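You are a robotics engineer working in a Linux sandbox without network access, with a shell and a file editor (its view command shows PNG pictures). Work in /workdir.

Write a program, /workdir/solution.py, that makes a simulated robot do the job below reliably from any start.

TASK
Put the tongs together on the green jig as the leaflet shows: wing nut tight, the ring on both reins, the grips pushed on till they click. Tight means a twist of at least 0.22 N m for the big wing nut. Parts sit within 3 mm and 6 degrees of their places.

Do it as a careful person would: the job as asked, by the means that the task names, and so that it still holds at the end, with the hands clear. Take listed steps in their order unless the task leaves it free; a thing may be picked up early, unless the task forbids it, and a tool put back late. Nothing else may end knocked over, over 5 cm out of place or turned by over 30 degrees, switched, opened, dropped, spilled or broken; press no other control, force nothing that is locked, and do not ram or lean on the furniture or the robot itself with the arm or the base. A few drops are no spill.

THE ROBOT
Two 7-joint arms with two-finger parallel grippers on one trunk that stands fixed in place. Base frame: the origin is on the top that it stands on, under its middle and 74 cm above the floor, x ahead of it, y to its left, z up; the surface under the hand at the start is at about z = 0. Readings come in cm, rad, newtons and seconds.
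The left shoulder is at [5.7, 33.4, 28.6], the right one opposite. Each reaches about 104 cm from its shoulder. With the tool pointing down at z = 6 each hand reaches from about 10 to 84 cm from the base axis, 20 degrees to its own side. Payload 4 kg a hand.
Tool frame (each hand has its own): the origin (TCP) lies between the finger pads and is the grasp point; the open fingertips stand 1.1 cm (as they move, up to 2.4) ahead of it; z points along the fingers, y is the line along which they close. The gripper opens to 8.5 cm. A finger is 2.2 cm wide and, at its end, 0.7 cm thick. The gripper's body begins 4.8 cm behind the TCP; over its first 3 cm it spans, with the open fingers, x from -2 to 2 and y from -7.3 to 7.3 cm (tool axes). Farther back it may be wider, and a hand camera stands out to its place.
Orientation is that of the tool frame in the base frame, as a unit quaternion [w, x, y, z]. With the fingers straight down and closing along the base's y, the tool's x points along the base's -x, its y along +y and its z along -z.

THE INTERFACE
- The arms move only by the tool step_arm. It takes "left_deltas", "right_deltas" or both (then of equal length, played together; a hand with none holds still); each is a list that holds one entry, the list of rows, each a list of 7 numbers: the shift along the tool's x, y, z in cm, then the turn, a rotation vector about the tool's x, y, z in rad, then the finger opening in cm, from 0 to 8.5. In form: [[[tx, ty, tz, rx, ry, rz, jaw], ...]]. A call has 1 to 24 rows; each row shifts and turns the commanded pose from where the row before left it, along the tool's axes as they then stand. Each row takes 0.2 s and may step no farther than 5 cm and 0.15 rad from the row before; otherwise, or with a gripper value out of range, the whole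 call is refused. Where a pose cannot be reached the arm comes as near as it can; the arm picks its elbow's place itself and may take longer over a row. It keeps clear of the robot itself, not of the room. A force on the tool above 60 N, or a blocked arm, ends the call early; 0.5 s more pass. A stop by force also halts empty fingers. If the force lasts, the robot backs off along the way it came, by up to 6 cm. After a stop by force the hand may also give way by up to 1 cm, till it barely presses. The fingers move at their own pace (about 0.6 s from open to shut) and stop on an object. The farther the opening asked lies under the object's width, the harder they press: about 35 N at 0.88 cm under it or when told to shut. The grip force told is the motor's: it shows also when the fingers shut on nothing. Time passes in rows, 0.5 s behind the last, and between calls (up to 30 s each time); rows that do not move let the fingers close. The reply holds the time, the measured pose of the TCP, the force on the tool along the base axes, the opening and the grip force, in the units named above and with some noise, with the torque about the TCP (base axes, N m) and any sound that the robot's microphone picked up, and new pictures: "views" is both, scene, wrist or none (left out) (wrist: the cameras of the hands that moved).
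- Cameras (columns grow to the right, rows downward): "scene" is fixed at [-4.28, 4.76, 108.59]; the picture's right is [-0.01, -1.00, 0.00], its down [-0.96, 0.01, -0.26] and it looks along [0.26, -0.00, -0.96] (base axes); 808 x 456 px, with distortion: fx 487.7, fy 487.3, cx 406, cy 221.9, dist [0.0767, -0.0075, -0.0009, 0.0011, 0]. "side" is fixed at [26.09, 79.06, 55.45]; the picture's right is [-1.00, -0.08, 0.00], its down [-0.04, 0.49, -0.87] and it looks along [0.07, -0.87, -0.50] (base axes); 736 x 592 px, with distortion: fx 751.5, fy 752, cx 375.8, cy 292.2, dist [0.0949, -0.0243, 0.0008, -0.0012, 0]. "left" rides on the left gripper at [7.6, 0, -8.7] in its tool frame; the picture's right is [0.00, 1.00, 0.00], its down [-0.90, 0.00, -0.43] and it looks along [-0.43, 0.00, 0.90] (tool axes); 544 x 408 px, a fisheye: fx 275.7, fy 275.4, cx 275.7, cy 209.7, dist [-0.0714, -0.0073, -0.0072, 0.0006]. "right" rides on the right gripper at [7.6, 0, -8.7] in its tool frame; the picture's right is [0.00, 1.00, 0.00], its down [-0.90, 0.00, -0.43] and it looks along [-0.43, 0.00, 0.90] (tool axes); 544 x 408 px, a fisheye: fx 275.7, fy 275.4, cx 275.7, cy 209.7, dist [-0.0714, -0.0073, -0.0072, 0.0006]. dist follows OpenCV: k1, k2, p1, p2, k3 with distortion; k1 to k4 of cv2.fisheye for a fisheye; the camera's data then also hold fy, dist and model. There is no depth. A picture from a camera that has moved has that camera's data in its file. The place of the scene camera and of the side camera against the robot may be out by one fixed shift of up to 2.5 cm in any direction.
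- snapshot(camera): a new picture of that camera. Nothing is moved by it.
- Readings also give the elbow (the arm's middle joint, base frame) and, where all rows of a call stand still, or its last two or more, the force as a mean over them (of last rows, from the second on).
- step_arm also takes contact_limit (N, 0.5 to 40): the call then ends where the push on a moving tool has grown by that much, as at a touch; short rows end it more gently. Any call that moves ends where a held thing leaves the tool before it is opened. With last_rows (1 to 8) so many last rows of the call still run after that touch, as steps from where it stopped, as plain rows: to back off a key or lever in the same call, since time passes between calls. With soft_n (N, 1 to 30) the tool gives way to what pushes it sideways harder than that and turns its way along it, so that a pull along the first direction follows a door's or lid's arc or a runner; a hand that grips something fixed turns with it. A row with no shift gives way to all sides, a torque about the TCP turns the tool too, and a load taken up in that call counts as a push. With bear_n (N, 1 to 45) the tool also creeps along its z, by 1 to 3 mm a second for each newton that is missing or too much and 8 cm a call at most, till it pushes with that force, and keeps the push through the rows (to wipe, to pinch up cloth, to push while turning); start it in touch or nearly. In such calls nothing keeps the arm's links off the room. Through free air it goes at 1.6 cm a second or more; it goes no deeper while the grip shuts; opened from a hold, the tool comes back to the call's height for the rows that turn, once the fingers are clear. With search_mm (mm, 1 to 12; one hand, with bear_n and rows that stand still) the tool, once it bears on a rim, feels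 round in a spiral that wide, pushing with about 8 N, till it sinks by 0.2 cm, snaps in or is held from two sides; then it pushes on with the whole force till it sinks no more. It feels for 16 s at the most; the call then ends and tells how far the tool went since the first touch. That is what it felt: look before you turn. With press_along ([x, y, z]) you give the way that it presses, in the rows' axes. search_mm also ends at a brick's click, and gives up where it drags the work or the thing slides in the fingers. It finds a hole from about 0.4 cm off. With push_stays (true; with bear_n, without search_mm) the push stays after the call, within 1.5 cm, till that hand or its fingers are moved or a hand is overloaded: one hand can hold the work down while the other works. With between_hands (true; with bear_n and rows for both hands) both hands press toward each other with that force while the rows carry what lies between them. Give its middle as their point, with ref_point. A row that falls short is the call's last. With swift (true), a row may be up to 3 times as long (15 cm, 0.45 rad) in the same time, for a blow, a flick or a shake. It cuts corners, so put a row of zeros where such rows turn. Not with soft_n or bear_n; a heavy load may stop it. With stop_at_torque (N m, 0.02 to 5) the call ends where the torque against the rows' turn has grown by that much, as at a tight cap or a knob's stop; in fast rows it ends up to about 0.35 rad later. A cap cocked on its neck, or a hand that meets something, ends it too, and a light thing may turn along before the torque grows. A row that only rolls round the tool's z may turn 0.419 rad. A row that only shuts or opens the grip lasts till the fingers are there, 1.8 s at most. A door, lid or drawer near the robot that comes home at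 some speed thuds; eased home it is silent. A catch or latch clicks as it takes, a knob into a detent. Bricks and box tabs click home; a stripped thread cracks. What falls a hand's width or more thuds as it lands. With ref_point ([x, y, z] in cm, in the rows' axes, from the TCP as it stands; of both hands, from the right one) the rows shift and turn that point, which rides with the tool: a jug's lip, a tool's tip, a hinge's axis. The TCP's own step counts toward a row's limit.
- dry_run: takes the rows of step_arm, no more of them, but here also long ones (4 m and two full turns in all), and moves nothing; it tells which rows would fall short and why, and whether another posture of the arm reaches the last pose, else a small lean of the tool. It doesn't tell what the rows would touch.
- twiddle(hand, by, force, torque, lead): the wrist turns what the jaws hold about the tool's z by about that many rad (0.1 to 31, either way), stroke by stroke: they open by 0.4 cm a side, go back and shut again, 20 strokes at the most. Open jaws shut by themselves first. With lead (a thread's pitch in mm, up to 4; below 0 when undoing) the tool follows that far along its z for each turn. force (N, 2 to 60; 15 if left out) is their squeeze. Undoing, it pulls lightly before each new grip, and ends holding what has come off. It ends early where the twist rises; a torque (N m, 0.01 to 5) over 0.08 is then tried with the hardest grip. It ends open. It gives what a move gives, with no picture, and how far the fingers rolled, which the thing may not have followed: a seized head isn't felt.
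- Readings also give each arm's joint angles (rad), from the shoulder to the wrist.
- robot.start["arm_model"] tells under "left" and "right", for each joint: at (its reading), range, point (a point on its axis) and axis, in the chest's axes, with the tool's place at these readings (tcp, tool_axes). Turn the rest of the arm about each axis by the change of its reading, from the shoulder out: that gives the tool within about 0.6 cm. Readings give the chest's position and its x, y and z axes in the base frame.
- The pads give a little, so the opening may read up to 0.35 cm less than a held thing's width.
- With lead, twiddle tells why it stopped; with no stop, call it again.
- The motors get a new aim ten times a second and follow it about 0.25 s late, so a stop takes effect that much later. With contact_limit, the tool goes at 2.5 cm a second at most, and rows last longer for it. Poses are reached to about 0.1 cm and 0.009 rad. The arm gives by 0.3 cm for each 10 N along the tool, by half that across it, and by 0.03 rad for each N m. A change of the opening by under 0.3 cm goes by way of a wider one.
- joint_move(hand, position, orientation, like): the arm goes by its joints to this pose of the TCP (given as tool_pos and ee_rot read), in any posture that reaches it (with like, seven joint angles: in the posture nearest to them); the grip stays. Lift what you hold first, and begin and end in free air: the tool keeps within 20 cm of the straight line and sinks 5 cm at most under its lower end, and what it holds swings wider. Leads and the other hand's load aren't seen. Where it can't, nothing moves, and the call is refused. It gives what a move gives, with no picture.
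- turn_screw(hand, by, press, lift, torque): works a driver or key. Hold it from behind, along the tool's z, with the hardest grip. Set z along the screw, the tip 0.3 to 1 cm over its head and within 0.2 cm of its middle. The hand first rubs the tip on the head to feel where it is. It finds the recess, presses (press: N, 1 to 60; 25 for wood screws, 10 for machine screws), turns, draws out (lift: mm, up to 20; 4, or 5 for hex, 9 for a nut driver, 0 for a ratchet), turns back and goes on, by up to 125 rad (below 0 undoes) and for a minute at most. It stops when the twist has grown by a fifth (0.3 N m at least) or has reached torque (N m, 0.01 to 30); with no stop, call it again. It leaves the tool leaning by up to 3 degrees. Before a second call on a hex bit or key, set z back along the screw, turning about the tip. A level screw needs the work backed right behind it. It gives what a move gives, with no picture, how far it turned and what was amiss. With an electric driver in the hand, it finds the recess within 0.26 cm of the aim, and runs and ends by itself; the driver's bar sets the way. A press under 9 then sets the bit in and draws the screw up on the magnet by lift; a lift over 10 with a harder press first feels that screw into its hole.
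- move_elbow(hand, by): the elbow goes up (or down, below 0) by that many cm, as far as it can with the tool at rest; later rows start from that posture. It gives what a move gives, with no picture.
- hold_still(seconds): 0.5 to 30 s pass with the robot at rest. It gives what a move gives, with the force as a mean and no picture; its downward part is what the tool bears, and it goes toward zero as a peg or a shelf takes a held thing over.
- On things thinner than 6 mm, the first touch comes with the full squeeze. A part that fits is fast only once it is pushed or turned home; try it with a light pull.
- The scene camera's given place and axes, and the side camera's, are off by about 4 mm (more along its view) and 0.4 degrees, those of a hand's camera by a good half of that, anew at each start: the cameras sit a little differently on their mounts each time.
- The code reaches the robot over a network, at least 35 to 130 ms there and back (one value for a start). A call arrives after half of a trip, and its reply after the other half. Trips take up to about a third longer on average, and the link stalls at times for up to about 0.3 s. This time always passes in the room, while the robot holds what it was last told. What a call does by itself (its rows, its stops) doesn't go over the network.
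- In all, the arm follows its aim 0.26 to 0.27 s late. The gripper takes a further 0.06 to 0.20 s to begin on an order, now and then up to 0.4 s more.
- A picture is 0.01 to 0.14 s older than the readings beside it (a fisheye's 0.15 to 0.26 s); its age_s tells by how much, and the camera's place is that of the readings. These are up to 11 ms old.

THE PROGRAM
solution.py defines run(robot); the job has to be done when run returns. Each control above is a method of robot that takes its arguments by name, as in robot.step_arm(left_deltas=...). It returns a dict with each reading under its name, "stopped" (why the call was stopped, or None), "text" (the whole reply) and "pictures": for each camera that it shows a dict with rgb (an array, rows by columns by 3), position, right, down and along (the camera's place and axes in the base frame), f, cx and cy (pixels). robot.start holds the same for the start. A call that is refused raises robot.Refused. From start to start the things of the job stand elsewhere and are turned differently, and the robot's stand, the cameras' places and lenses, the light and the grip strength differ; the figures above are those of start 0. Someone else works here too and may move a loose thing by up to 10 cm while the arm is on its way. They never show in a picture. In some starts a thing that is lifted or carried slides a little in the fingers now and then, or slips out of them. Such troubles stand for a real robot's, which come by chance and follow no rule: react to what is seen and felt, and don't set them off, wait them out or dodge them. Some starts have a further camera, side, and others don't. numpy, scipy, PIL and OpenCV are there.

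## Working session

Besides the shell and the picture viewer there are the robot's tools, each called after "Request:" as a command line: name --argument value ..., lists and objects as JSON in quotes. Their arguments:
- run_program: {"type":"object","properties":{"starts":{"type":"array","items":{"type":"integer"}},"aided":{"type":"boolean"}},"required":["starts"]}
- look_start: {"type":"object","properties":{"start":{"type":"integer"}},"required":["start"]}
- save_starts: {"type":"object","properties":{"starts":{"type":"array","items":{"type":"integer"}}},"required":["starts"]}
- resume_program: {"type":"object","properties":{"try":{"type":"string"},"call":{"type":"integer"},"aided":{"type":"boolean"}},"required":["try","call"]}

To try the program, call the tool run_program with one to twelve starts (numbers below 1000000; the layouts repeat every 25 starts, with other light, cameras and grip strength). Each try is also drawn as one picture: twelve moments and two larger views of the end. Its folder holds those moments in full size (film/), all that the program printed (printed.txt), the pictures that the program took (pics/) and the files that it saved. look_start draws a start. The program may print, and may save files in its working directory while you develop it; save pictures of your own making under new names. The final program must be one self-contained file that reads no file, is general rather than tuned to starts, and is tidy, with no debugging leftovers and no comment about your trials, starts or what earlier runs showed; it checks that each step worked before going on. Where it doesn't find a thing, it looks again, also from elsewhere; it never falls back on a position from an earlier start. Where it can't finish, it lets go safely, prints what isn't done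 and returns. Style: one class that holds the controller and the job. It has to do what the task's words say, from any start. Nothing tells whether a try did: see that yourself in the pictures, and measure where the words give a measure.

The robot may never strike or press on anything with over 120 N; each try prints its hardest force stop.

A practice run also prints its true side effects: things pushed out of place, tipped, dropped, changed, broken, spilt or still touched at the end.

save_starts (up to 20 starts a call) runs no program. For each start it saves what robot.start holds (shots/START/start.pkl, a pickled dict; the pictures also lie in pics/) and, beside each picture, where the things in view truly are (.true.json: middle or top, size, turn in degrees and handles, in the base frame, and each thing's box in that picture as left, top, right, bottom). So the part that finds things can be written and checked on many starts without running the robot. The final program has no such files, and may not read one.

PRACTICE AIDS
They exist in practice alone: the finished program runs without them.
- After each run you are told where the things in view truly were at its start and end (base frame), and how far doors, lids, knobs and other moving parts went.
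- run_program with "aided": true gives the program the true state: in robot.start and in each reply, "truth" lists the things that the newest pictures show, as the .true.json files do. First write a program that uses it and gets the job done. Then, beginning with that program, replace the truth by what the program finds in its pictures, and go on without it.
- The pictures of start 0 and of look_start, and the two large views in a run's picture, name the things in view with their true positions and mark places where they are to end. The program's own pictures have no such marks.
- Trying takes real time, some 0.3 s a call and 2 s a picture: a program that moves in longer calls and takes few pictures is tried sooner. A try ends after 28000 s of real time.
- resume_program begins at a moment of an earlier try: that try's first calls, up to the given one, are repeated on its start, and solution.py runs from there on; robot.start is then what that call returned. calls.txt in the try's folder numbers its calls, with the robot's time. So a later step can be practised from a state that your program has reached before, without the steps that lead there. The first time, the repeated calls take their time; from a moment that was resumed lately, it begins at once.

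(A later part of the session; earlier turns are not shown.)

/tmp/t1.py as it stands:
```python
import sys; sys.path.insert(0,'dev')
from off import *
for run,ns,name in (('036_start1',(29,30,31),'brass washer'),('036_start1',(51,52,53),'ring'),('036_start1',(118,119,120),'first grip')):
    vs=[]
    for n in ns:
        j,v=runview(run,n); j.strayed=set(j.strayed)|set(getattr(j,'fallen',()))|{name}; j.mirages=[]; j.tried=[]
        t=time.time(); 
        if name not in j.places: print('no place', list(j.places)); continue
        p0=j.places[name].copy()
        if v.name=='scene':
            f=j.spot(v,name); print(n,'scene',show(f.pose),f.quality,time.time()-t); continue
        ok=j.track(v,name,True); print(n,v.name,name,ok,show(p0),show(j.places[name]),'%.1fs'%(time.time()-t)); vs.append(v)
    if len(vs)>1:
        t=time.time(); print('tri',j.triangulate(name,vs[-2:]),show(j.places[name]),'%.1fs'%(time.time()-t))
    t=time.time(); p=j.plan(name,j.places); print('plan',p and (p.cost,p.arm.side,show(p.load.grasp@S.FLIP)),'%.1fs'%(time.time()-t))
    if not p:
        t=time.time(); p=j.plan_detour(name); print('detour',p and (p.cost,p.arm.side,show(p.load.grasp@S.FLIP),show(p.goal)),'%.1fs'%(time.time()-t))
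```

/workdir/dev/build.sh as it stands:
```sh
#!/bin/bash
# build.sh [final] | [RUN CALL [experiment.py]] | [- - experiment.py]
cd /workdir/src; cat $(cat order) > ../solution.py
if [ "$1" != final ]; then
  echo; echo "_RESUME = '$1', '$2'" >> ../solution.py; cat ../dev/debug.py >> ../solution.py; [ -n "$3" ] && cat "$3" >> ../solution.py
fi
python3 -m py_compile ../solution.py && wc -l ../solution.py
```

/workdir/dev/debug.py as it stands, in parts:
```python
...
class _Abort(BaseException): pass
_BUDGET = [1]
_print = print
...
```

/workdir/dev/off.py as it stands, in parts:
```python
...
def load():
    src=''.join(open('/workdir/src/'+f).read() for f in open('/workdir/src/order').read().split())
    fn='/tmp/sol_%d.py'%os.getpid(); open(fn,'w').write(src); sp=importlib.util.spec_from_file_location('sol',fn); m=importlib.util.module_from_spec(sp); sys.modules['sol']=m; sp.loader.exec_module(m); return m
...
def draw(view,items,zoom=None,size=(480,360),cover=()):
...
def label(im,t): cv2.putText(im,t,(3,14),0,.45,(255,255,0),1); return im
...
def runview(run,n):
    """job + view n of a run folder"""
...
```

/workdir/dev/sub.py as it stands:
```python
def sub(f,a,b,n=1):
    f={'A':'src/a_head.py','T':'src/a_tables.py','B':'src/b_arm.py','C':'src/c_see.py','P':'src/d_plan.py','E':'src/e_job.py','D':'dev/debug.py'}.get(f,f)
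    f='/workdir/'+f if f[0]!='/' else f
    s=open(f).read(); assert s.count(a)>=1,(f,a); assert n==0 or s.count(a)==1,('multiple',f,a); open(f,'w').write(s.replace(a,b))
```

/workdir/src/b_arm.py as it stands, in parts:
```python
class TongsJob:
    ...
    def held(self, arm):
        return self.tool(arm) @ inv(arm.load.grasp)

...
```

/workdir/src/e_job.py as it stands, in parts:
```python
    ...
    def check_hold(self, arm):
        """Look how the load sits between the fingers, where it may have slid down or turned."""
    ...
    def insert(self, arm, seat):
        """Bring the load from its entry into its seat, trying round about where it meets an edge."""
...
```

```bash
cd /workdir; PYTHONPATH=dev python3 - <<'E'
from sub import sub
sub('A','((3.25, 0.48), (3.1, 0.76), (2.85, 0.89))','((3.25, 0.45), (3.1, 0.8), (2.75, 0.95))')
E
python3 /tmp/t1.py; ls runs/030_start1 runs/028_start1 | head -80 | tr '\n' ' '; grep -n "SETBACK\|STEP" runs/030_start1/log.txt runs/028_start1/log.txt | cut -c1-150 | head -30
```

```text
29 left brass washer True [38.04 29.23  0.    0.    0.    0.  ] [45.61 21.92  0.51 -0.19 -6.6  -0.07] 2.2s
30 scene [44.84 21.35  2.24  1.54 -2.4  -1.56] 0.9452976337101753 0.8719608783721924
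31 left brass washer True [36.71 31.15  2.2   0.    0.   -0.02] [45.53 22.04  0.37 -2.23 -6.16  0.43] 1.9s
tri True [45.76 21.94  0.    0.   -0.    1.3 ] 0.6s
plan (np.float64(0.6491805297193052), 'left', array([ 0.  ,  0.  ,  2.45, -0.  ,  0.  , 90.  ])) 0.7s
51 left ring True [48.69  6.29  0.    0.    0.    0.  ] [  40.76   11.26    0.82  119.68   16.14 -117.07] 2.3s
52 scene [  40.59   11.22    0.86  130.71   18.48 -108.96] 0.6306684429904661 2.8621208667755127
53 left ring True [49.16  9.32  0.97  0.    0.    0.29] [  41.02   11.34    1.01  113.06   12.63 -120.79] 2.7s
tri True [  40.73   11.31    0.7   118.51   17.01 -118.51] 0.8s
plan (np.float64(6.942963414391221), 'right', array([ -1.4 ,   0.  ,   0.55,  -0.  , -45.  ,  -0.  ])) 4.6s
118 right first grip True [ 29.48 -46.44   0.     0.     0.     0.  ] [ 35.97 -41.04   0.85  -3.62  -4.2   10.07] 1.2s
119 scene [ 35.93 -41.24   1.09  -0.16  -2.76  10.56] 0.9111627198391252 2.206526279449463
120 right first grip True [ 27.52 -47.5    1.1    0.     0.   -77.89] [ 36.02 -41.08   0.97  -0.79  -2.    11.2 ] 1.3s
tri True [ 35.9  -41.15   1.06   0.     0.    12.08] 0.7s
plan (np.float64(1.1454172727474692), 'right', array([-0.  ,  0.  ,  1.62, -0.  , -0.  , -0.  ])) 0.5s
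runs/028_start1: calls.txt film film.png log.txt pics printed.txt solution.py start.pkl v001.pkl v002.pkl v003.pkl v004.pkl v005.pkl v006.pkl  runs/030_start1: calls.txt film film.png log.txt pics printed.txt solution.py start.pkl v001.pkl v002.pkl v003.pkl v004.pkl v005.pkl v006.pkl v007.pkl v008.pkl v009.pkl v010.pkl v011.pkl v012.pkl v013.pkl v014.pkl v015.pkl v016.pkl v017.pkl v018.pkl v019.pkl v020.pkl v021.pkl v022.pkl v023.pkl v024.pkl v025.pkl v026.pkl v027.pkl v028.pkl v029.pkl v030.pkl v031.pkl v032.pkl v033.pkl v034.pkl v035.pkl v036.pkl v037.pkl v038.pkl v039.pkl v040.pkl v041.pkl v042.pkl v043.pkl v044.pkl v045.pkl v046.pkl v047.pkl v048.pkl v049.pkl v050.pkl v051.pkl v052.pkl v053.pkl v054.pkl v055.pkl runs/030_start1/log.txt:50:SETBACK the right hand did not get where it was sent (stopped in row 6 (right hand): the held thing left the tool; the comm
runs/030_start1/log.txt:101:SETBACK the wing nut is nowhere to be seen
runs/030_start1/log.txt:146:SETBACK the wing nut is nowhere to be seen
runs/030_start1/log.txt:191:SETBACK the wing nut is nowhere to be seen
runs/030_start1/log.txt:236:SETBACK the wing nut is nowhere to be seen
runs/030_start1/log.txt:281:SETBACK the wing nut is nowhere to be seen
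runs/030_start1/log.txt:326:SETBACK the wing nut is nowhere to be seen
runs/030_start1/log.txt:371:SETBACK the wing nut is nowhere to be seen
runs/030_start1/log.txt:416:SETBACK the wing nut is nowhere to be seen
runs/030_start1/log.txt:461:SETBACK the wing nut is nowhere to be seen
runs/030_start1/log.txt:530:SETBACK the bolt has left the fingers
runs/028_start1/log.txt:54:SETBACK the wing nut has left the fingers
runs/028_start1/log.txt:91:    _log("SETBACK", e); self.recover()
```

```bash
cd /workdir; sed -i 's/^_BUDGET = \[1\]/_BUDGET = [2]/' dev/debug.py; dev/build.sh
```

```text
1380 ../solution.py
```

Request:
run_program --starts '[7,12]' --aided true

```text
start 7: the program ran to its end; ended at 650 s after 198 calls; force stops 0; side effects: none; picture: runs/037_start7/film.png
truly, at the start (base frame, cm): pivot bolt middle [24.5, 26.3, 2.2], turned 164.0 degrees; grooved tong half middle [15.5, -5.3, 2.6], turned -131.0 degrees; brass washer middle [45.3, 20.2, 2.3], turned -109.0 degrees; grooved tong half middle [21.0, -4.8, 2.6], turned 111.0 degrees; steel washer middle [43.3, 14.5, 2.3], turned -109.0 degrees; rein ring middle [25.6, 15.3, 1.0], turned 47.0 degrees; big wing nut middle [25.1, -34.5, 1.1], turned 82.0 degrees; wooden grip middle [17.2, -45.1, 1.1], turned -55.0 degrees; wooden grip middle [35.8, -37.9, 1.1], turned -58.0 degrees; peg board middle [44.3, 17.4, 1.4], turned -109.0 degrees; leaflet middle [50.2, -12.2, 13.3], turned -90.0 degrees; tong rest middle [18.1, -3.4, 1.1], turned -84.0 degrees
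truly, at the end (base frame, cm): pivot bolt middle [34.5, -1.0, 5.5], turned 180.0 degrees; grooved tong half middle [33.9, -9.1, 5.1], turned -92.0 degrees; brass washer middle [34.5, -0.9, 5.0], turned -50.0 degrees; grooved tong half middle [35.1, -9.2, 5.1], turned 86.0 degrees; steel washer middle [34.5, -1.0, 6.2], turned -108.0 degrees; rein ring middle [25.6, 15.3, 1.0], turned 47.0 degrees; big wing nut middle [35.4, -28.2, 0.7], turned -54.0 degrees; wooden grip middle [17.2, -45.1, 1.1], turned -55.0 degrees; wooden grip middle [35.8, -37.9, 1.1], turned -58.0 degrees; leaflet middle [50.2, -12.2, 13.3], turned -90.0 degrees; tong rest middle [18.1, -3.4, 1.1], turned -84.0 degrees; peg board middle [44.3, 17.4, 1.4], turned -109.0 degrees
Trying again: the wing nut sits askew in the fingers.
Trying again: the wing nut has left the fingers.
Trying again: there is no way to take the wing nut.
Trying again: there is no way to take the wing nut.
ABORTED

start 12: the program ran to its end; ended at 882 s after 315 calls; force stops 0; side effects: none; picture: runs/037_start12/film.png
truly, at the start (base frame, cm): pivot bolt middle [22.0, 24.3, 2.2], turned 159.0 degrees; grooved tong half middle [18.0, -8.2, 2.6], turned -116.0 degrees; brass washer middle [36.4, 36.0, 2.3], turned -92.0 degrees; grooved tong half middle [23.2, -6.2, 2.6], turned 127.0 degrees; steel washer middle [36.2, 30.0, 2.3], turned -92.0 degrees; rein ring middle [15.8, 20.7, 1.0], turned 29.0 degrees; big wing nut middle [22.5, -32.7, 1.1], turned 44.0 degrees; wooden grip middle [30.8, -43.8, 1.1], turned -91.0 degrees; wooden grip middle [45.1, -43.2, 1.1], turned -124.0 degrees; leaflet middle [59.2, 6.4, 13.3], turned -104.0 degrees; peg board middle [36.3, 33.0, 1.4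], turned -92.0 degrees; tong rest middle [20.0, -5.7, 1.1], turned -69.0 degrees
truly, at the end (base frame, cm): pivot bolt middle [39.5, 4.0, 5.5], turned 176.0 degrees; grooved tong half middle [38.9, -4.2, 5.1], turned -44.0 degrees; brass washer middle [39.6, 4.0, 5.0], turned -90.0 degrees; grooved tong half middle [40.1, -4.1, 5.1], turned 136.0 degrees; steel washer middle [39.5, 4.0, 6.2], turned -90.0 degrees; rein ring middle [39.5, -13.1, 4.9], turned 90.0 degrees; big wing nut middle [39.5, 4.0, 7.4], turned 55.0 degrees; wooden grip middle [37.2, -20.1, 5.1], turned -171.0 degrees; wooden grip middle [41.8, -20.0, 5.1], turned -23.0 degrees; peg board middle [36.3, 33.0, 1.4], turned -92.0 degrees
The tongs are put together.
```

```bash
cd /workdir; grep -n "STEP\|SETBACK\|PICK\|HOLD\|END" runs/037_start7/log.txt | cut -c1-260; grep -n "STEP\|SETBACK\|END" runs/037_start12/log.txt | cut -c1-200
```

```text
1:STEP survey call 0 t 0 real 0 cpu 0
69:STEP keep_at_hand wing nut call 40 t 140 real 176 cpu 43
76: PICK wing nut right cost 3.6 open 6.1 grasp [0.00 -0.34 2.89|0.0 -15.0 90.0] goal [44.02 -2.31 0.00|0.0 0.0 -179.7]
89:  HOLD v24 wing nut [0.46 0.01 2.84|164.8 -0.3 -90.0] SAME q [0.63 0.64 0.64 0.64 0.64 0.63 0.64 0.2  0.18 0.2 ] first [0.01 -0.04 0.01|-2.1 -0.0 0.5] T (array([ 0.18, -0.01,  1.76]), 1)
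93:  HOLD v25 wing nut [0.46 0.01 2.84|164.8 -0.3 -90.0] SAME q [0.58 0.6  0.6  0.57 0.6  0.6  0.59 0.21 0.19 0.19] first [0.00 -0.05 0.01|-2.3 -0.0 0.7] T (array([0.12, 0.01, 1.71]), 1)
98:STEP keep_at_hand ring call 59 t 232 real 285 cpu 85
99:STEP keep_at_hand first grip call 59 t 232 real 285 cpu 85
100:STEP keep_at_hand second grip call 59 t 232 real 286 cpu 86
101:STEP mount bolt call 59 t 232 real 286 cpu 86
108: PICK bolt right cost 1.8 open 2.5 grasp [-0.00 0.00 3.80|0.0 0.0 90.0] goal [0.00 0.00 3.38|0.0 0.0 180.0]
122:  HOLD v29 bolt [-0.07 0.02 5.44|-179.1 -0.1 -89.6] CHANGED [0.00 0.05 -1.66|0.9 0.0 -0.2] q [0.16 0.26 0.23 0.25 0.17 0.24 0.26 0.6  0.2  0.63] first [-0.00 -0.03 0.30|-0.8 -0.0 0.0] T (array([-0.02,  0.02,  3.24]), 0)
127:  HOLD v30 bolt [-0.07 0.02 5.44|-179.1 -0.1 -89.6] SAME q [0.7  0.71] first [-0.01 -0.01 0.02|-0.2 0.1 -0.1] T (array([-0.05,  0.06,  3.19]), 1)
134:STEP mount lower half call 82 t 296 real 358 cpu 94
141: PICK lower half right cost 5.8 open 2.7 grasp [3.92 -1.45 1.73|-0.0 -30.0 -16.0] goal [0.00 0.00 5.08|0.0 0.0 0.0]
154:  HOLD v35 lower half [4.44 0.44 -0.65|-171.6 -28.9 163.3] SAME q [0.5  0.51 0.28 0.32 0.51 0.29 0.5  0.31 0.27 0.48] first [0.00 0.01 -0.00|0.1 -0.0 0.1] T (array([-2.61,  1.82,  3.4 ]), 90)
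158:  HOLD v36 lower half [4.44 0.44 -0.65|-171.6 -28.9 163.3] SAME q [0.51 0.52 0.29 0.32 0.52 0.29 0.51 0.32 0.25 0.48] first [0.00 0.01 0.00|0.2 -0.2 0.1] T (array([-2.59,  1.92,  3.35]), 90)
166:STEP mount brass washer call 103 t 357 real 437 cpu 111
174: PICK brass washer left cost 0.6 open 4.1 grasp [0.00 0.00 2.45|0.0 0.0 -0.0] goal [0.00 0.00 4.95|0.0 0.0 150.0]
188:  HOLD v41 brass washer [-0.01 0.03 2.07|-179.8 0.0 180.0] SAME q [0.76 0.77] first [0.04 -0.00 -0.08|-0.0 -6.3 0.0] T (array([-0.11,  0.01,  2.01]), 1)
192:  HOLD v42 brass washer [-0.01 0.03 2.07|-179.8 0.0 180.0] SAME q [0.75 0.8 ] first [0.03 0.01 -0.02|0.0 -4.8 0.0] T (array([-0.12,  0.01,  1.92]), 1)
200:STEP mount upper half call 126 t 419 real 518 cpu 117
208: PICK upper half right cost 1.5 open 2.7 grasp [4.30 1.56 1.53|0.0 0.0 16.0] goal [0.00 0.00 5.08|0.0 0.0 0.0]
221:  HOLD v47 upper half [4.58 -0.31 1.50|180.0 -0.2 -164.3] SAME q [0.62 0.63 0.63 0.63 0.63 0.61 0.62 0.63 0.42 0.6 ] first [0.00 -0.00 0.05|-0.1 0.5 -0.3] T (array([-3.49, -1.99,  1.47]), 90)
225:  HOLD v48 upper half [4.58 -0.31 1.50|180.0 -0.2 -164.3] SAME q [0.54 0.55 0.54 0.55 0.55 0.56 0.55 0.55 0.37 0.52] first [0.00 0.00 0.16|-0.2 0.7 -0.2] T (array([-3.09, -3.07,  5.27]), 90)
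232:STEP mount steel washer call 147 t 477 real 594 cpu 128
240: PICK steel washer left cost 0.7 open 3.8 grasp [0.00 0.00 2.46|0.0 0.0 -0.0] goal [0.00 0.00 6.05|0.0 0.0 90.0]
254:  HOLD v53 steel washer [0.01 0.01 2.15|179.7 0.0 179.7] SAME q [0.7  0.73] first [0.04 0.01 -0.06|-0.0 -4.9 -0.1] T (array([-0.05,  0.01,  2.  ]), 0)
258:  HOLD v54 steel washer [0.01 0.01 2.15|179.7 0.0 179.7] SAME q [0.56 0.6  0.61 0.6  0.59 0.62 0.44 0.3  0.6  0.4 ] first [0.05 0.01 -0.09|-0.0 -6.0 0.0] T (array([-0.06, -0.04,  2.  ]), 0)
265:STEP mount wing nut call 169 t 526 real 658 cpu 135
280: PICK wing nut right cost 1.5 open 3.2 grasp [0.00 0.00 2.54|-0.0 0.0 -0.0] goal [0.00 0.00 7.20|0.0 0.0 120.0]
293:  HOLD v60 wing nut [0.06 0.03 2.54|-180.0 0.0 -179.8] SAME q [0.75 0.78] first [-0.03 0.00 0.01|-0.0 2.3 -0.0] T (array([-0.01,  0.01,  1.41]), 0)
297:  HOLD v61 wing nut [0.16 0.02 2.81|-180.0 -6.9 -179.5] CHANGED [-0.10 -0.01 -0.27|0.0 6.9 -0.3] q [0.28 0.35 0.34 0.45 0.46 0.44 0.44 0.34 0.34 0.44] first [-0.01 -0.00 0.17|0.0 0.9 -0.3] T (array([ 0.02, -0.01,  1.73]), 0)
298:SETBACK RuntimeError('the wing nut sits askew in the fingers')
302:SETBACK in recover RuntimeError('the wing nut has left the fingers')
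303:STEP mount wing nut call 190 t 597 real 743 cpu 143
320:SETBACK RuntimeError('there is no way to take the wing nut')
321:STEP mount wing nut call 194 t 617 real 782 cpu 165
337:SETBACK RuntimeError('there is no way to take the wing nut')
338:END t 650 real 829 cpu 186
1:STEP survey call 0 t 0 real 0 cpu 0
50:STEP keep_at_hand wing nut call 28 t 119 real 147 cpu 36
80:STEP keep_at_hand ring call 47 t 208 real 250 cpu 72
81:STEP keep_at_hand first grip call 47 t 208 real 250 cpu 73
82:STEP keep_at_hand second grip call 47 t 208 real 251 cpu 73
83:STEP mount bolt call 47 t 208 real 251 cpu 74
116:STEP mount lower half call 69 t 273 real 319 cpu 81
148:STEP mount brass washer call 90 t 329 real 391 cpu 93
181:STEP mount upper half call 112 t 381 real 454 cpu 98
212:STEP mount steel washer call 133 t 437 real 529 cpu 110
246:STEP mount wing nut call 156 t 491 real 609 cpu 117
353:STEP mount ring call 247 t 677 real 962 cpu 126
385:STEP mount first grip call 270 t 753 real 1055 cpu 133
415:STEP mount second grip call 291 t 807 real 1132 cpu 143
445:STEP mount ring call 312 t 857 real 1206 cpu 152
450:END t 882 real 1224 cpu 154
```

View /workdir/runs/037_start12/film.png

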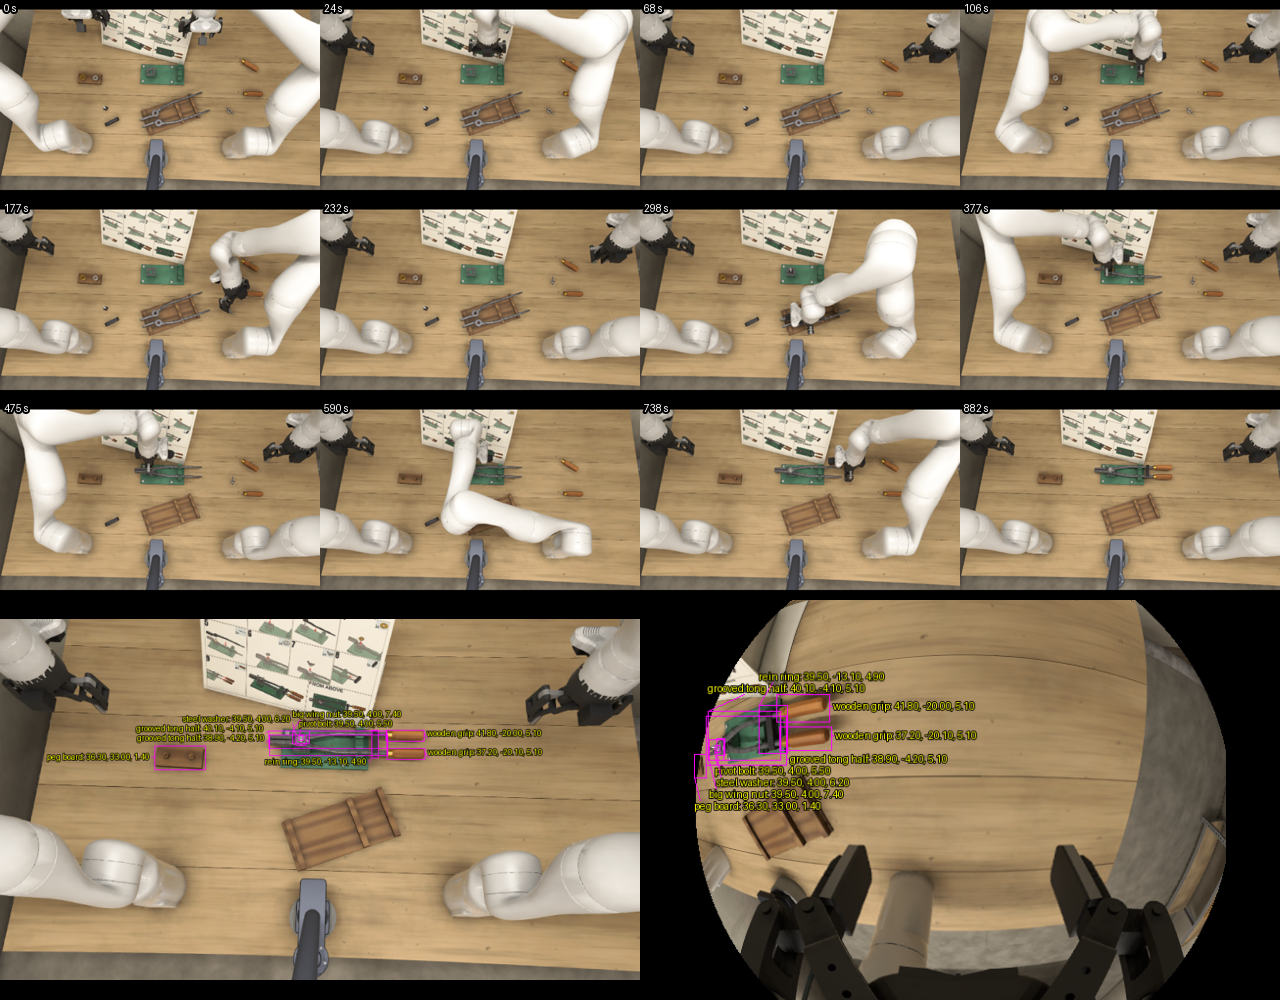

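```bash
cd /workdir; sed -n 265,337p runs/037_start7/log.txt | cut -c1-230; cat > /tmp/t7.py <<'E'
import sys; sys.path.insert(0,'dev')
from off import *
ims=[]
for n in (29,60,61):
    j,v=runview('037_start7',n); a=j.arms['right']; name=a.load.name
    ims.append(label(draw(v,[(name,j.held(a))],zoom=40,cover=v.robot),f'{n} before'))
    j.look=lambda arm:v; j.check_hold(a)
    ims.append(label(draw(v,[(name,j.held(a))],zoom=40,cover=v.robot),f'{n} after'))
cv2.imwrite('/tmp/a.png',np.vstack([np.hstack(ims[0::2]),np.hstack(ims[1::2])]))
E
python3 /tmp/t7.py
```

```text
STEP mount wing nut call 169 t 526 real 658 cpu 135
   #170 l join  [-44.01 0.24 30.04|0.1 -0.2 -89.5] e [-0.03  0.02  0.04] F [-0.2 -0.9  0.1] Tz 0.0 w 8.49 g0  
   #171 r join  [44.03 -2.26 12.36|0.1 -0.0 135.5] e [ 0.05  0.03 -0.02] F [1.  0.4 0. ] Tz -0.01 w 8.51 g0  
   #172 r step2  [44.03 -2.25 12.37|0.1 -0.0 135.5] e [ 0.06  0.03 -0.01] F [-0.1 -0.9 -0.1] Tz -0.03 w 8.51 g0  
  fit v56 wing nut [44.03 -2.40 -0.11|0.4 2.4 178.6] d [0.02 0.10 -0.10|0.5 2.6 -1.5] q0.71 s0.75 c0.62 seen0.83 T[44.02 -2.31  1.1 ] y179 t0
  spot v56 wing nut r2 [44.04 -2.40 -0.09|0.2 2.9 178.4] q0.71 seen0.83 T[44.02 -2.31  1.1 ] y179 t0
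   #173 r join  [43.98 -2.42 12.39|0.1 -0.1 -134.5] e [-0.02  0.03  0.01] F [-0.8 -0.5 -0.7] Tz 0.0 w 8.51 g0  
   #174 r step2  [43.97 -2.42 12.39|0.1 -0.1 -134.6] e [-0.02  0.04  0.01] F [-0.2 -0.3 -0.6] Tz -0.01 w 8.51 g0  
  fit v57 wing nut [44.02 -2.38 -0.21|-0.7 1.2 179.3] d [0.02 -0.02 -0.10|-1.2 -1.3 0.7] q0.73 s0.80 c0.57 seen0.83 T[44.02 -2.31  1.1 ] y179 t0
  spot v57 wing nut r2 [44.02 -2.37 -0.17|-0.8 1.0 179.3] q0.72 seen0.83 T[44.02 -2.31  1.1 ] y179 t0
  fit v56 wing nut [44.02 -2.38 -0.16|0.0 1.5 179.4] d [-0.01 0.00 0.06|0.8 0.3 0.1] q0.72 s0.77 c0.59 seen0.83 T[44.02 -2.31  1.1 ] y179 t0
  fit v56 wing nut [44.03 -2.37 0.00|0.0 -0.0 179.3] d [-0.04 -0.01 0.00|-0.0 -0.0 -0.1] q0.68 s0.70 c0.64 seen0.83 T[44.02 -2.31  1.1 ] y179 t0
  fit v56 wing nut [43.89 -3.08 0.90|92.0 0.0 165.5] d [0.12 0.01 0.37|-0.1 -15.4 0.6] q0.25 s0.27 c0.20 seen0.77 T[44.02 -2.31  1.1 ] y179 t0
  fit v56 wing nut [44.05 -3.01 1.24|119.0 0.0 174.2] d [-0.03 0.15 0.27|-0.2 -6.7 3.7] q0.26 s0.26 c0.24 seen0.71 T[44.02 -2.31  1.1 ] y179 t0
  fit v57 first grip [36.87 1.55 1.10|0.0 0.0 32.6] d [0.07 0.18 0.00|0.0 0.0 1.2] q0.84 s0.83 c0.86 seen0.71 T[ 44.19 -17.11   1.1 ] y35 t90 T[36.9   1.46  1.1 ] y32 t90
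 PICK wing nut right cost 1.5 open 3.2 grasp [0.00 0.00 2.54|-0.0 0.0 -0.0] goal [0.00 0.00 7.20|0.0 0.0 120.0]
   #175 r join  [44.01 -2.41 12.36|0.0 0.0 179.3] e [-0.03  0.02 -0.02] F [ 0.7 -0.8 -0.6] Tz 0.0 w 8.51 g0  
   #176 r step14 cont=6 [44.01 -2.39 5.66|0.0 0.0 179.3] e [-0.01  0.02  0.01] F [ 0.1 -0.3 -0.5] Tz 0.0 w 3.16 g0  
   #177 r step2  [44.01 -2.40 5.67|0.0 0.0 179.3] e [-0.02  0.02  0.02] F [ 0.4  0.3 -0.1] Tz 0.01 w 3.16 g0  
  fit v58 wing nut [44.07 -2.39 0.00|0.0 -0.0 179.2] d [-0.04 0.02 -0.00|-0.0 -0.0 -0.1] q0.71 s0.72 c0.69 seen0.84 T[44.02 -2.31  1.1 ] y179 t0
   #178 r step1  [44.01 -2.40 5.67|0.0 0.0 179.3] e [-0.    0.06  0.02] F [-0.2 -0.8 -0.2] Tz 0.02 w 3.16 g0  
   #179 r step9 cont=5 [44.04 -2.39 2.55|0.0 0.0 179.3] e [0.01 0.03 0.01] F [ 0.2 -0.3 -0.6] Tz 0.0 w 3.16 g0  
   #180 r step2  [44.04 -2.40 2.54|0.0 0.0 179.3] e [-0.    0.03  0.  ] F [-1.1 -1.1  0.3] Tz -0.01 w 1.75 g45  
   #181 r step2  [44.04 -2.40 2.54|0.0 0.0 179.3] e [-0.    0.03  0.  ] F [-0.7 -0.7 -0.7] Tz 0.03 w 1.75 g45  
  fit v59 wing nut [44.10 -2.43 0.00|0.0 -0.0 179.1] d [-0.02 0.03 -0.00|-0.0 -0.0 -0.1] q0.69 s0.74 c0.57 seen0.70 T[44.02 -2.41  1.1 ] y179 t0
   #182 r step3  [44.08 -2.35 4.01|-0.2 -0.0 179.3] e [ 0.05 -0.01 -0.03] F [ 0.4 -1.2  0.5] Tz -0.02 w 1.75 g45 held [44.14 -2.37 1.47|-0.2 -0.0 179.1] 
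   #183 r step6  [44.02 -2.40 12.53|0.0 -0.2 179.3] e [-0.    0.05 -0.01] F [-1.3  0.1 -0.2] Tz 0.02 w 1.75 g45 held [44.07 -2.43 9.99|0.0 -0.2 179.1] 
   #184 r step2  [44.03 -2.40 12.51|0.0 0.0 179.3] e [-0.    0.04 -0.03] F [0.1 0.2 0. ] Tz 0.0 w 1.75 g45 held [44.09 -2.43 9.97|0.0 -0.0 179.1] 
  HOLD v60 wing nut [0.06 0.03 2.54|-180.0 0.0 -179.8] SAME q [0.75 0.78] first [-0.03 0.00 0.01|-0.0 2.3 -0.0] T (array([-0.01,  0.01,  1.41]), 0)
   #185 r join  [0.01 0.05 12.53|0.0 0.1 120.1] e [-0.01 -0.01 -0.01] F [-0.2  0.2 -0.2] Tz -0.02 w 1.67 g45 held [0.01 -0.02 9.99|0.0 0.1 119.9] 
   #186 r step3 cont=6 [-0.01 0.09 11.43|0.0 0.0 120.1] e [ 0.03  0.01 -0.01] F [-0.3 -0.1 -0.1] Tz -0.01 w 1.67 g45 held [-0.01 0.03 8.89|0.0 -0.0 119.9] 
   #187 r step2  [-0.01 0.09 11.43|0.0 0.0 120.1] e [ 0.03  0.01 -0.01] F [ 0.6  0.1 -0.8] Tz -0.03 w 1.67 g45 held [-0.01 0.03 8.89|0.0 -0.0 119.9] 
  HOLD v61 wing nut [0.16 0.02 2.81|-180.0 -6.9 -179.5] CHANGED [-0.10 -0.01 -0.27|0.0 6.9 -0.3] q [0.28 0.35 0.34 0.45 0.46 0.44 0.44 0.34 0.34 0.44] first [-0.01 -0.00 0.17|0.0 0.9 -0.3] T (array([ 0.02, -0.01,  1.73]), 0)
SETBACK RuntimeError('the wing nut sits askew in the fingers')
   #188 r step1  [0.01 0.09 12.88|-0.1 0.0 120.1] e [ 0.03 -0.01 -0.04] F [ 1.1 -0.4 -0.9] Tz -0.04 w 1.67 g45 held [0.07 -0.05 10.07|-0.1 6.9 119.5] 
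   #190 r step2  [28.73 6.23 12.99|-0.2 -3.6 -53.4] e [0.02 0.05 0.  ] F [-0.4  0.4  1. ] Tz -0.01 w 2.51 g0  
   #190 r join  [28.73 6.23 12.99|-0.2 -3.6 -53.4] e [ 8.71 15.51  0.18] F [-0.4  0.4  1. ] Tz -0.01 w 2.51 g0  
SETBACK in recover RuntimeError('the wing nut has left the fingers')
STEP mount wing nut call 190 t 597 real 743 cpu 143
   #191 r join  [28.78 6.18 15.10|-0.2 0.0 -179.6] e [ 0.    0.04 -0.05] F [-0.8 -0.3 -0.1] Tz 0.02 w 2.51 g0  
   #192 r step2  [28.78 6.17 15.09|-0.2 0.0 -179.6] e [-0.01  0.04 -0.06] F [-0.6 -0.5 -0.2] Tz 0.0 w 8.51 g0  
  fit v62 wing nut [29.54 6.97 4.18|-0.8 1.1 -17.8] d [-0.16 1.05 -0.37|-2.6 -1.7 36.1] q0.28 s0.23 c0.38 seen0.83 T[27.2   1.01  0.7 ] y36 t118
  spot v62 wing nut r2 [29.50 6.79 2.90|94.0 -1.6 139.3] q0.32 seen0.66 T[27.2   1.01  0.7 ] y36 t118
  spot v62 wing nut r13 [26.56 1.79 1.01|115.4 0.9 36.7] q0.76 seen0.69 T[27.2   1.01  0.7 ] y36 t118
   #193 r join  [26.87 1.35 12.36|-0.0 0.3 -89.8] e [ 0.    0.01 -0.02] F [0.1 0.1 0.3] Tz -0.02 w 8.51 g0  
   #194 r step2  [26.87 1.36 12.36|-0.0 0.3 -89.8] e [ 0.01  0.01 -0.02] F [0.1 0.1 0.1] Tz 0.01 w 8.51 g0  
  fit v63 wing nut [26.55 1.74 0.96|115.5 -0.5 37.1] d [-0.03 -0.03 0.05|0.1 0.9 1.2] q0.64 s0.62 c0.70 seen0.71 T[27.2   1.01  0.7 ] y36 t118
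  spot v63 wing nut r2 [26.58 1.78 1.06|116.4 0.0 36.4] q0.63 seen0.71 T[27.2   1.01  0.7 ] y36 t118
  spot v63 wing nut r13 [26.58 1.78 1.06|116.4 0.0 36.4] q0.63 seen0.71 T[27.2   1.01  0.7 ] y36 t118
  fit v62 wing nut [26.57 1.78 1.03|115.5 0.3 36.7] d [0.04 0.06 -0.05|0.0 -0.7 -0.6] q0.70 s0.68 c0.73 seen0.70 T[27.2   1.01  0.7 ] y36 t118
  fit v62 wing nut [26.99 1.26 0.00|0.0 -0.0 28.6] d [0.02 0.30 -0.00|-0.0 -0.0 -7.5] q0.33 s0.33 c0.33 seen0.83 T[27.2   1.01  0.7 ] y36 t118
  fit v62 wing nut [26.60 1.69 0.90|92.0 -0.0 40.3] d [-0.03 0.01 0.20|-0.0 3.7 -0.1] q0.48 s0.46 c0.55 seen0.76 T[27.2   1.01  0.7 ] y36 t118
  fit v62 wing nut [26.61 1.81 1.24|119.0 0.0 36.6] d [0.05 -0.01 -0.02|-0.0 -0.1 0.0] q0.66 s0.64 c0.72 seen0.70 T[27.2   1.01  0.7 ] y36 t118
  fit v63 leaflet [11.47 15.68 0.00|0.0 0.0 0.5] d [-0.62 -0.02 0.00|0.0 0.0 0.1] q0.77 s0.79 c0.72 seen0.34 T[11.13 15.74 13.3 ] y0 t0
  fit v63 first grip [36.95 1.41 1.10|0.0 0.0 31.2] d [-0.01 -0.16 0.00|0.0 0.0 -1.4] q0.72 s0.70 c0.79 seen0.92 T[ 44.19 -17.11   1.1 ] y35 t90 T[36.9   1.46  1.1 ] y32 t90
SETBACK RuntimeError('there is no way to take the wing nut')
STEP mount wing nut call 194 t 617 real 782 cpu 165
   #195 r join  [26.86 1.34 12.33|-0.2 0.0 -179.7] e [-0.04  0.06 -0.05] F [ 0.5 -0.6 -0.9] Tz -0.01 w 8.51 g0  
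   #196 r step2  [26.86 1.34 12.33|-0.2 0.0 -179.7] e [-0.04  0.06 -0.05] F [ 0.   0.  -0.6] Tz -0.03 w 8.51 g0  
  fit v64 wing nut [26.54 1.77 0.97|116.2 0.9 36.6] d [-0.08 -0.24 0.11|-2.8 -0.4 -0.8] q0.78 s0.76 c0.81 seen0.71 T[27.2   1.01  0.7 ] y36 t118
  spot v64 wing nut r2 [26.53 1.75 0.93|115.5 2.7 37.4] q0.78 seen0.71 T[27.2   1.01  0.7 ] y36 t118
   #197 r join  [26.82 1.33 12.36|0.1 0.0 -89.7] e [-0.    0.03 -0.02] F [-1.4  0.5 -1. ] Tz 0.05 w 8.51 g0  
   #198 r step2  [26.82 1.33 12.36|0.1 0.0 -89.7] e [-0.    0.03 -0.02] F [ 0.5 -0.8  0.4] Tz 0.01 w 8.51 g0  
  fit v65 wing nut [26.61 1.77 0.94|116.6 1.2 35.9] d [0.06 -0.01 0.05|0.4 -0.8 0.0] q0.64 s0.62 c0.67 seen0.71 T[27.2   1.01  0.7 ] y36 t118
  spot v65 wing nut r2 [26.65 1.80 1.05|118.3 2.0 35.4] q0.63 seen0.71 T[27.2   1.01  0.7 ] y36 t118
  spot v65 wing nut r13 [26.65 1.80 1.05|118.3 2.0 35.4] q0.63 seen0.71 T[27.2   1.01  0.7 ] y36 t118
  fit v64 wing nut [26.57 1.78 1.01|116.3 1.0 36.4] d [-0.03 0.05 -0.06|-0.4 0.5 -0.0] q0.70 s0.68 c0.74 seen0.71 T[27.2   1.01  0.7 ] y36 t118
  fit v64 wing nut [27.01 1.27 0.00|0.0 -0.0 26.9] d [0.05 0.29 -0.00|-0.0 -0.0 -7.9] q0.33 s0.33 c0.32 seen0.82 T[27.2   1.01  0.7 ] y36 t118
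  fit v64 wing nut [26.59 1.78 0.90|92.0 -0.0 37.7] d [0.02 0.00 0.13|-0.0 1.5 -0.1] q0.55 s0.50 c0.66 seen0.77 T[27.2   1.01  0.7 ] y36 t118
  fit v64 wing nut [26.62 1.78 1.24|119.0 0.0 36.1] d [0.05 0.00 0.01|-0.0 -0.2 0.1] q0.66 s0.63 c0.74 seen0.71 T[27.2   1.01  0.7 ] y36 t118
  fit v65 leaflet [11.49 15.70 0.00|0.0 0.0 0.5] d [0.02 0.02 0.00|0.0 0.0 -0.0] q0.76 s0.78 c0.70 seen0.34 T[11.13 15.74 13.3 ] y0 t0
  fit v65 first grip [36.95 1.43 1.10|0.0 0.0 31.1] d [0.01 0.01 0.00|0.0 0.0 -0.1] q0.71 s0.68 c0.80 seen0.92 T[ 44.19 -17.11   1.1 ] y35 t90 T[36.9   1.46  1.1 ] y32 t90
SETBACK RuntimeError('there is no way to take the wing nut')
```

View /tmp/a.png

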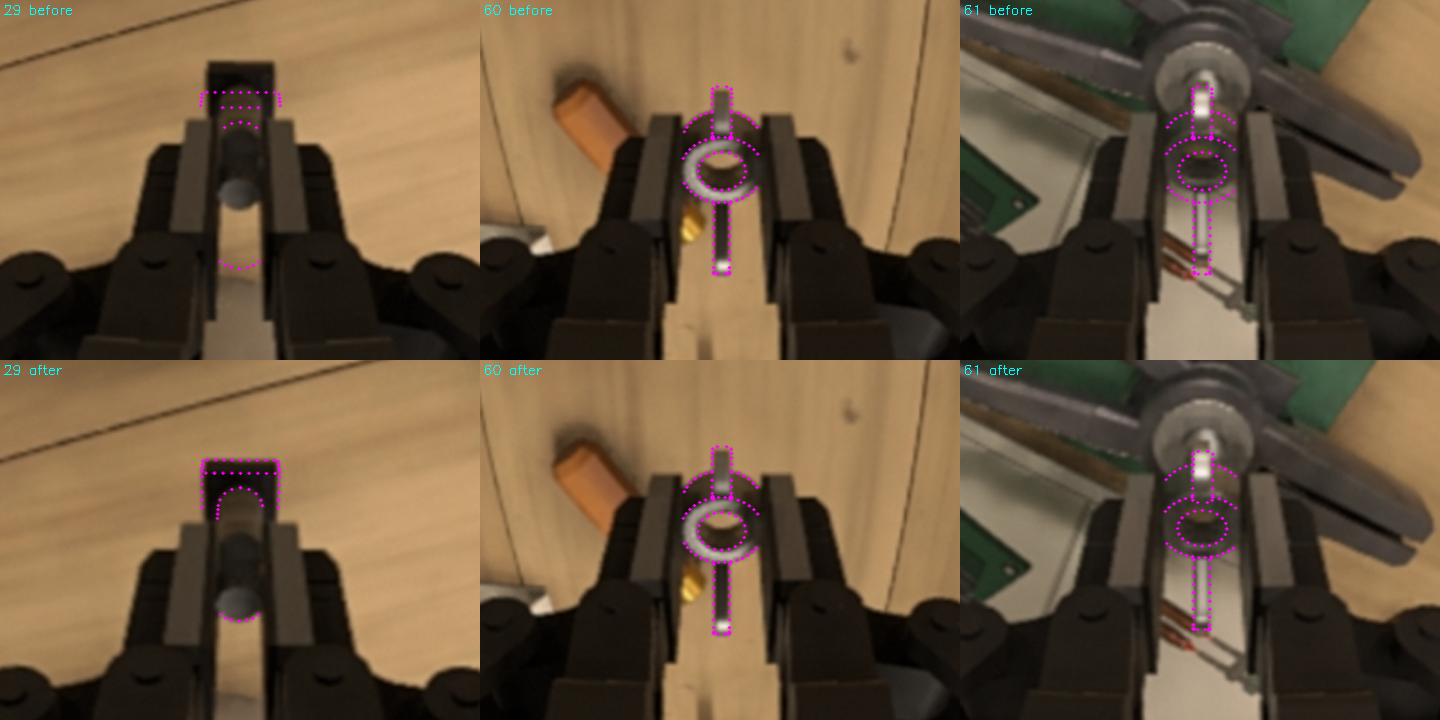

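```bash
cd /workdir; grep -h "HOLD" runs/036_start1/log.txt runs/030_start1/log.txt runs/028_start1/log.txt | sed -E 's/ q \[[^]]*\]//; s/first \[[^]]*\]//; s/\(array//' | cut -c1-190 | awk '{print}' | head -120
```

```text
  HOLD v18 bolt [0.02 0.06 3.85|180.0 0.2 180.0] SAME  T ([ 0.04, -0.02,  1.73]), 0)
  HOLD v19 bolt [0.02 0.06 3.85|180.0 0.2 180.0] SAME  T ([0.03, 0.02, 1.68]), 0)
  HOLD v23 lower half [4.75 0.32 1.50|-180.0 -0.2 164.1] SAME  T ([-3.38,  1.91,  1.51]), 90)
  HOLD v24 lower half [4.75 0.32 1.50|-180.0 -0.2 164.1] SAME  T ([-3.36,  1.9 ,  1.48]), 90)
  HOLD v28 brass washer [-0.03 0.05 2.01|180.0 0.2 -89.9] SAME  T ([-0.09,  0.02,  1.84]), 2)
  HOLD v35 upper half [4.52 -0.32 1.58|-179.8 0.1 -164.2] SAME  T ([-3.55, -1.92,  1.51]), 90)
  HOLD v36 upper half [4.52 -0.32 1.58|-179.8 0.1 -164.2] SAME  T ([-1.87, -7.58,  3.19]), 90)
  HOLD v40 steel washer [-0.12 0.04 2.14|180.0 0.0 179.8] SAME  T ([-0.02,  0.03,  2.  ]), 2)
  HOLD v41 steel washer [-0.16 0.03 2.20|180.0 4.8 179.9] CHANGED [0.04 -0.01 -0.06|-0.0 -4.8 -0.0]  T ([-0.05, -0.01,  1.84]), 3)
  HOLD v45 wing nut [0.03 -0.02 2.56|179.8 0.1 -0.2] SAME  T ([-0.13,  0.  ,  1.52]), 0)
  HOLD v46 wing nut [0.05 -0.01 2.65|179.8 1.0 -0.0] CHANGED [0.01 -0.01 -0.09|-0.0 -0.9 -0.1]  T ([-0.16, -0.04,  1.57]), 0)
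  HOLD v50 ring [0.08 0.06 1.23|-179.9 -4.7 180.0] CHANGED [0.05 -0.01 -0.08|-0.0 4.9 0.0]  T ([0.19, 0.04, 1.14]), 0)
  HOLD v57 first grip [-0.01 -0.03 1.66|-179.9 0.1 0.2] SAME  T ([-0.03,  0.02,  1.61]), 90)
  HOLD v58 first grip [-0.01 -0.03 1.66|-179.9 0.1 0.2] SAME  T ([-0.01,  0.01,  1.62]), 90)
  HOLD v62 second grip [-0.08 -0.01 1.58|-179.9 -0.1 -0.2] SAME  T ([-0.15,  0.03,  1.58]), 90)
  HOLD v63 second grip [-0.08 -0.01 1.58|-179.9 -0.1 -0.2] SAME  T ([-0.17, -0.02,  1.6 ]), 90)
  HOLD v66 bolt [-0.12 -0.06 3.80|-178.0 0.4 -90.1] CHANGED [-0.00 0.07 -0.07|1.9 -0.0 -0.0]  T ([-0.04, -0.01,  1.61]), 0)
  HOLD v67 bolt [-0.12 -0.06 3.80|-178.0 0.4 -90.1] SAME  T ([-0.08, -0.02,  1.55]), 2)
  HOLD v70 lower half [4.60 0.33 1.61|-179.9 0.2 164.0] SAME  T ([-3.52,  1.94,  1.61]), 90)
  HOLD v71 lower half [4.60 0.33 1.61|-179.9 0.2 164.0] SAME  T ([-3.5 ,  1.93,  1.58]), 90)
  HOLD v76 upper half [-4.50 0.33 1.35|179.2 -2.2 16.4] CHANGED [0.01 0.02 0.06|-0.7 2.3 -0.4]  T ([3.47, 1.91, 1.42]), 90)
  HOLD v77 upper half [-4.50 0.33 1.35|179.2 -2.2 16.4] SAME  T ([1.55, 7.57, 3.06]), 90)
  HOLD v80 steel washer [-0.04 0.02 2.23|-175.1 -2.7 -59.9] CHANGED [-0.02 0.04 -0.08|4.6 2.7 0.2]  T ([0.06, 0.04, 2.03]), 2)
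  HOLD v81 steel washer [-0.04 0.02 2.23|-175.1 -2.7 -59.9] SAME  T ([ 0.09, -0.01,  2.  ]), 6)
  HOLD v84 wing nut [-0.06 0.04 2.53|179.9 0.1 -179.9] SAME  T ([-0.11,  0.  ,  1.49]), 0)
  HOLD v85 wing nut [-0.06 0.04 2.53|179.9 0.1 -179.9] SAME  T ([-0.06, -0.06,  1.42]), 1)
  HOLD v88 first grip [-0.01 -0.01 1.62|180.0 0.2 0.1] SAME  T ([-0.02, -0.01,  1.59]), 90)
  HOLD v89 first grip [-0.01 -0.02 1.53|180.0 -2.6 0.3] CHANGED [0.00 0.01 0.09|-0.0 2.7 -0.2]  T ([ 0.03, -0.01,  1.56]), 93)
  HOLD v95 bolt [-0.06 -0.04 3.97|-179.9 1.9 -179.7] CHANGED [0.07 0.01 -0.07|0.0 -1.7 -0.0]  T ([ 0.03, -0.03,  1.75]), 0)
  HOLD v96 bolt [-0.06 -0.04 3.97|-179.9 1.9 -179.7] SAME  T ([-0.01,  0.  ,  1.78]), 2)
  HOLD v99 lower half [4.63 0.31 1.51|180.0 0.2 164.0] SAME  T ([-3.4 ,  1.98,  1.47]), 90)
  HOLD v100 lower half [4.67 0.35 2.33|179.2 2.7 164.6] CHANGED [-0.03 0.05 -0.82|-0.7 -2.5 -0.7]  T ([-3.24,  1.99,  1.53]), 86)
  HOLD v105 upper half [-4.47 0.34 1.56|179.2 -2.4 16.4] CHANGED [0.01 -0.00 0.05|-0.7 2.3 -0.4]  T ([3.41, 1.98, 1.62]), 90)
  HOLD v106 upper half [-4.47 0.34 1.56|179.2 -2.4 16.4] SAME  T ([1.55, 7.73, 3.39]), 90)
  HOLD v109 steel washer [-0.08 0.04 2.08|-179.9 -0.2 -90.1] SAME  T ([-0.05,  0.01,  1.91]), 2)
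  HOLD v110 steel washer [-0.12 0.04 1.99|-173.5 -0.2 -90.1] CHANGED [-0.00 0.04 0.09|6.4 -0.0 0.1]  T ([-0.08,  0.03,  1.88]), 3)
  HOLD v113 wing nut [-0.08 0.04 2.48|-180.0 0.2 179.8] SAME  T ([-0.14, -0.03,  1.33]), 1)
  HOLD v114 wing nut [-0.08 0.04 2.48|-180.0 0.2 179.8] SAME  T ([-0.09, -0.01,  1.43]), 1)
  HOLD v117 first grip [0.03 -0.03 1.65|180.0 0.0 -0.4] SAME  T ([ 0.02, -0.04,  1.66]), 90)
  HOLD v123 second grip [0.19 -0.04 1.75|-179.8 -0.0 0.0] SAME  T ([ 0.1 , -0.01,  1.79]), 90)
  HOLD v124 second grip [0.19 -0.04 1.75|-179.8 -0.0 0.0] SAME  T ([0.14, 0.02, 1.76]), 90)
  HOLD v127 bolt [-0.07 0.00 3.84|-177.8 -0.1 -89.9] CHANGED [0.00 0.07 -0.06|2.0 -0.0 -0.0]  T ([-0.02, -0.02,  1.58]), 0)
  HOLD v128 bolt [-0.07 0.00 3.84|-177.8 -0.1 -89.9] SAME  T ([ 0.02, -0.03,  1.59]), 2)
  HOLD v131 lower half [4.52 0.29 1.58|179.8 -0.0 164.0] SAME  T ([-3.58,  1.95,  1.52]), 90)
  HOLD v132 lower half [4.60 0.32 2.29|179.3 2.1 164.6] CHANGED [-0.08 0.05 -0.71|-0.5 -2.1 -0.6]  T ([-3.37,  1.97,  1.64]), 86)
  HOLD v137 upper half [-4.57 0.33 1.63|179.9 0.1 16.0] SAME  T ([3.44, 1.94, 1.59]), 90)
  HOLD v138 upper half [-4.56 0.32 1.65|179.2 -2.1 16.4] CHANGED [0.00 0.01 -0.02|-0.7 2.2 -0.4]  T ([1.42, 7.74, 3.15]), 90)
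  HOLD v3 wing nut t146 [ 0.04 -0.    1.45] yaw 90 tilt 0 w 1.77 25.1
  HOLD v5 wing nut t169 [-0.05 -0.04  1.49] yaw 90 tilt 0 w 1.77 25.4
  HOLD v7 wing nut t197 [ 0.51 -2.18  3.39] yaw 63 tilt 118 w 1.24 0.0
  HOLD v109 bolt t1213 [-0.02 -0.02  2.38] yaw 1 tilt 0 w 0.94 43.8
  HOLD v111 bolt t1234 [0.07 0.04 2.49] yaw -1 tilt 0 w 0.96 43.9
  HOLD v113 bolt t1255 [0.14 0.03 2.4 ] yaw -1 tilt 0 w 0.96 43.8
  HOLD v3 wing nut t150 [-0.07  0.05  1.47] yaw 89 tilt 1 w 1.78
  HOLD v5 wing nut t175 [-0.12  0.01  1.5 ] yaw 90 tilt 1 w 1.78
```

```bash
cd /workdir; ls dev /tmp/*.pkl; cat dev/scene.py; cat dev/sub.py; cat dev/plans.py 2>/dev/null | head -40
```

```text
/tmp/feat.pkl
/tmp/m1.pkl
/tmp/scene.pkl
/tmp/scene_im.pkl

dev:
base.py
base2.py
build.sh
cam.py
debug.py
ds.pkl
ds.py
feat.py
jig1.par
kin.py
kin2.py
m2.py
m3.py
m4.py
m5.py
m6.py
m_jig.py
meas.py
mont.py
off.py
scene.py
sub.py
import sys; sys.path.insert(0,'/workdir/dev')
from off import *
from multiprocessing import Pool
cv2.setNumThreads(1)
ORDER=["leaflet","jig", "lower half", "upper half", "first grip", "second grip", "peg board","brass washer", "steel washer", "ring", "bolt", "wing nut"]
def one(n):
    s=shot(n); j=job(s); j.mountings['scene']=np.eye(4); v=j.develop('scene',s['pictures']['scene']); T=shot_truth(n); out={}
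    for name in ORDER:
        h=S.PARTS[name].holder if name in S.PARTS else None
        f=j.spot(v,name,*((j.places[h][:3,3],6) if h in j.places else ()))
        if f.quality>S.LIKELY: j.note(name,f.pose)
        o=[T[name]] if name in T and 'grip' not in name else [T[g] for g in T if 'grip' in g and 'grip' in name]
        out[name]=(f.quality,min((f.pose[:2,3]-x[:2,3] for x in o),key=np.linalg.norm,default=np.zeros(2)),f.seen)
    m=np.median([x[1] for x in out.values()],0)
    return n,{k:(q,np.linalg.norm(e-m),s) for k,(q,e,s) in out.items()}
if __name__=='__main__':
    with Pool(2) as p: R=p.map(one,list(range(15))+list(range(25,40)))
    for n,o in R:
        t=' '.join(f'{k}:q{q:.2f},e{e:.1f},s{s:.1f}' for k,(q,e,s) in o.items() if e>1.5 or q<.62)
        if t: print(n,t)
    for k in ORDER: print(k,np.percentile([o[k][0] for n,o in R if o[k][1]<1.5],[0,10,50]),end='; ')
def sub(f,a,b,n=1):
    f={'A':'src/a_head.py','T':'src/a_tables.py','B':'src/b_arm.py','C':'src/c_see.py','P':'src/d_plan.py','E':'src/e_job.py','D':'dev/debug.py'}.get(f,f)
    f='/workdir/'+f if f[0]!='/' else f
    s=open(f).read(); assert s.count(a)>=1,(f,a); assert n==0 or s.count(a)==1,('multiple',f,a); open(f,'w').write(s.replace(a,b))
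```

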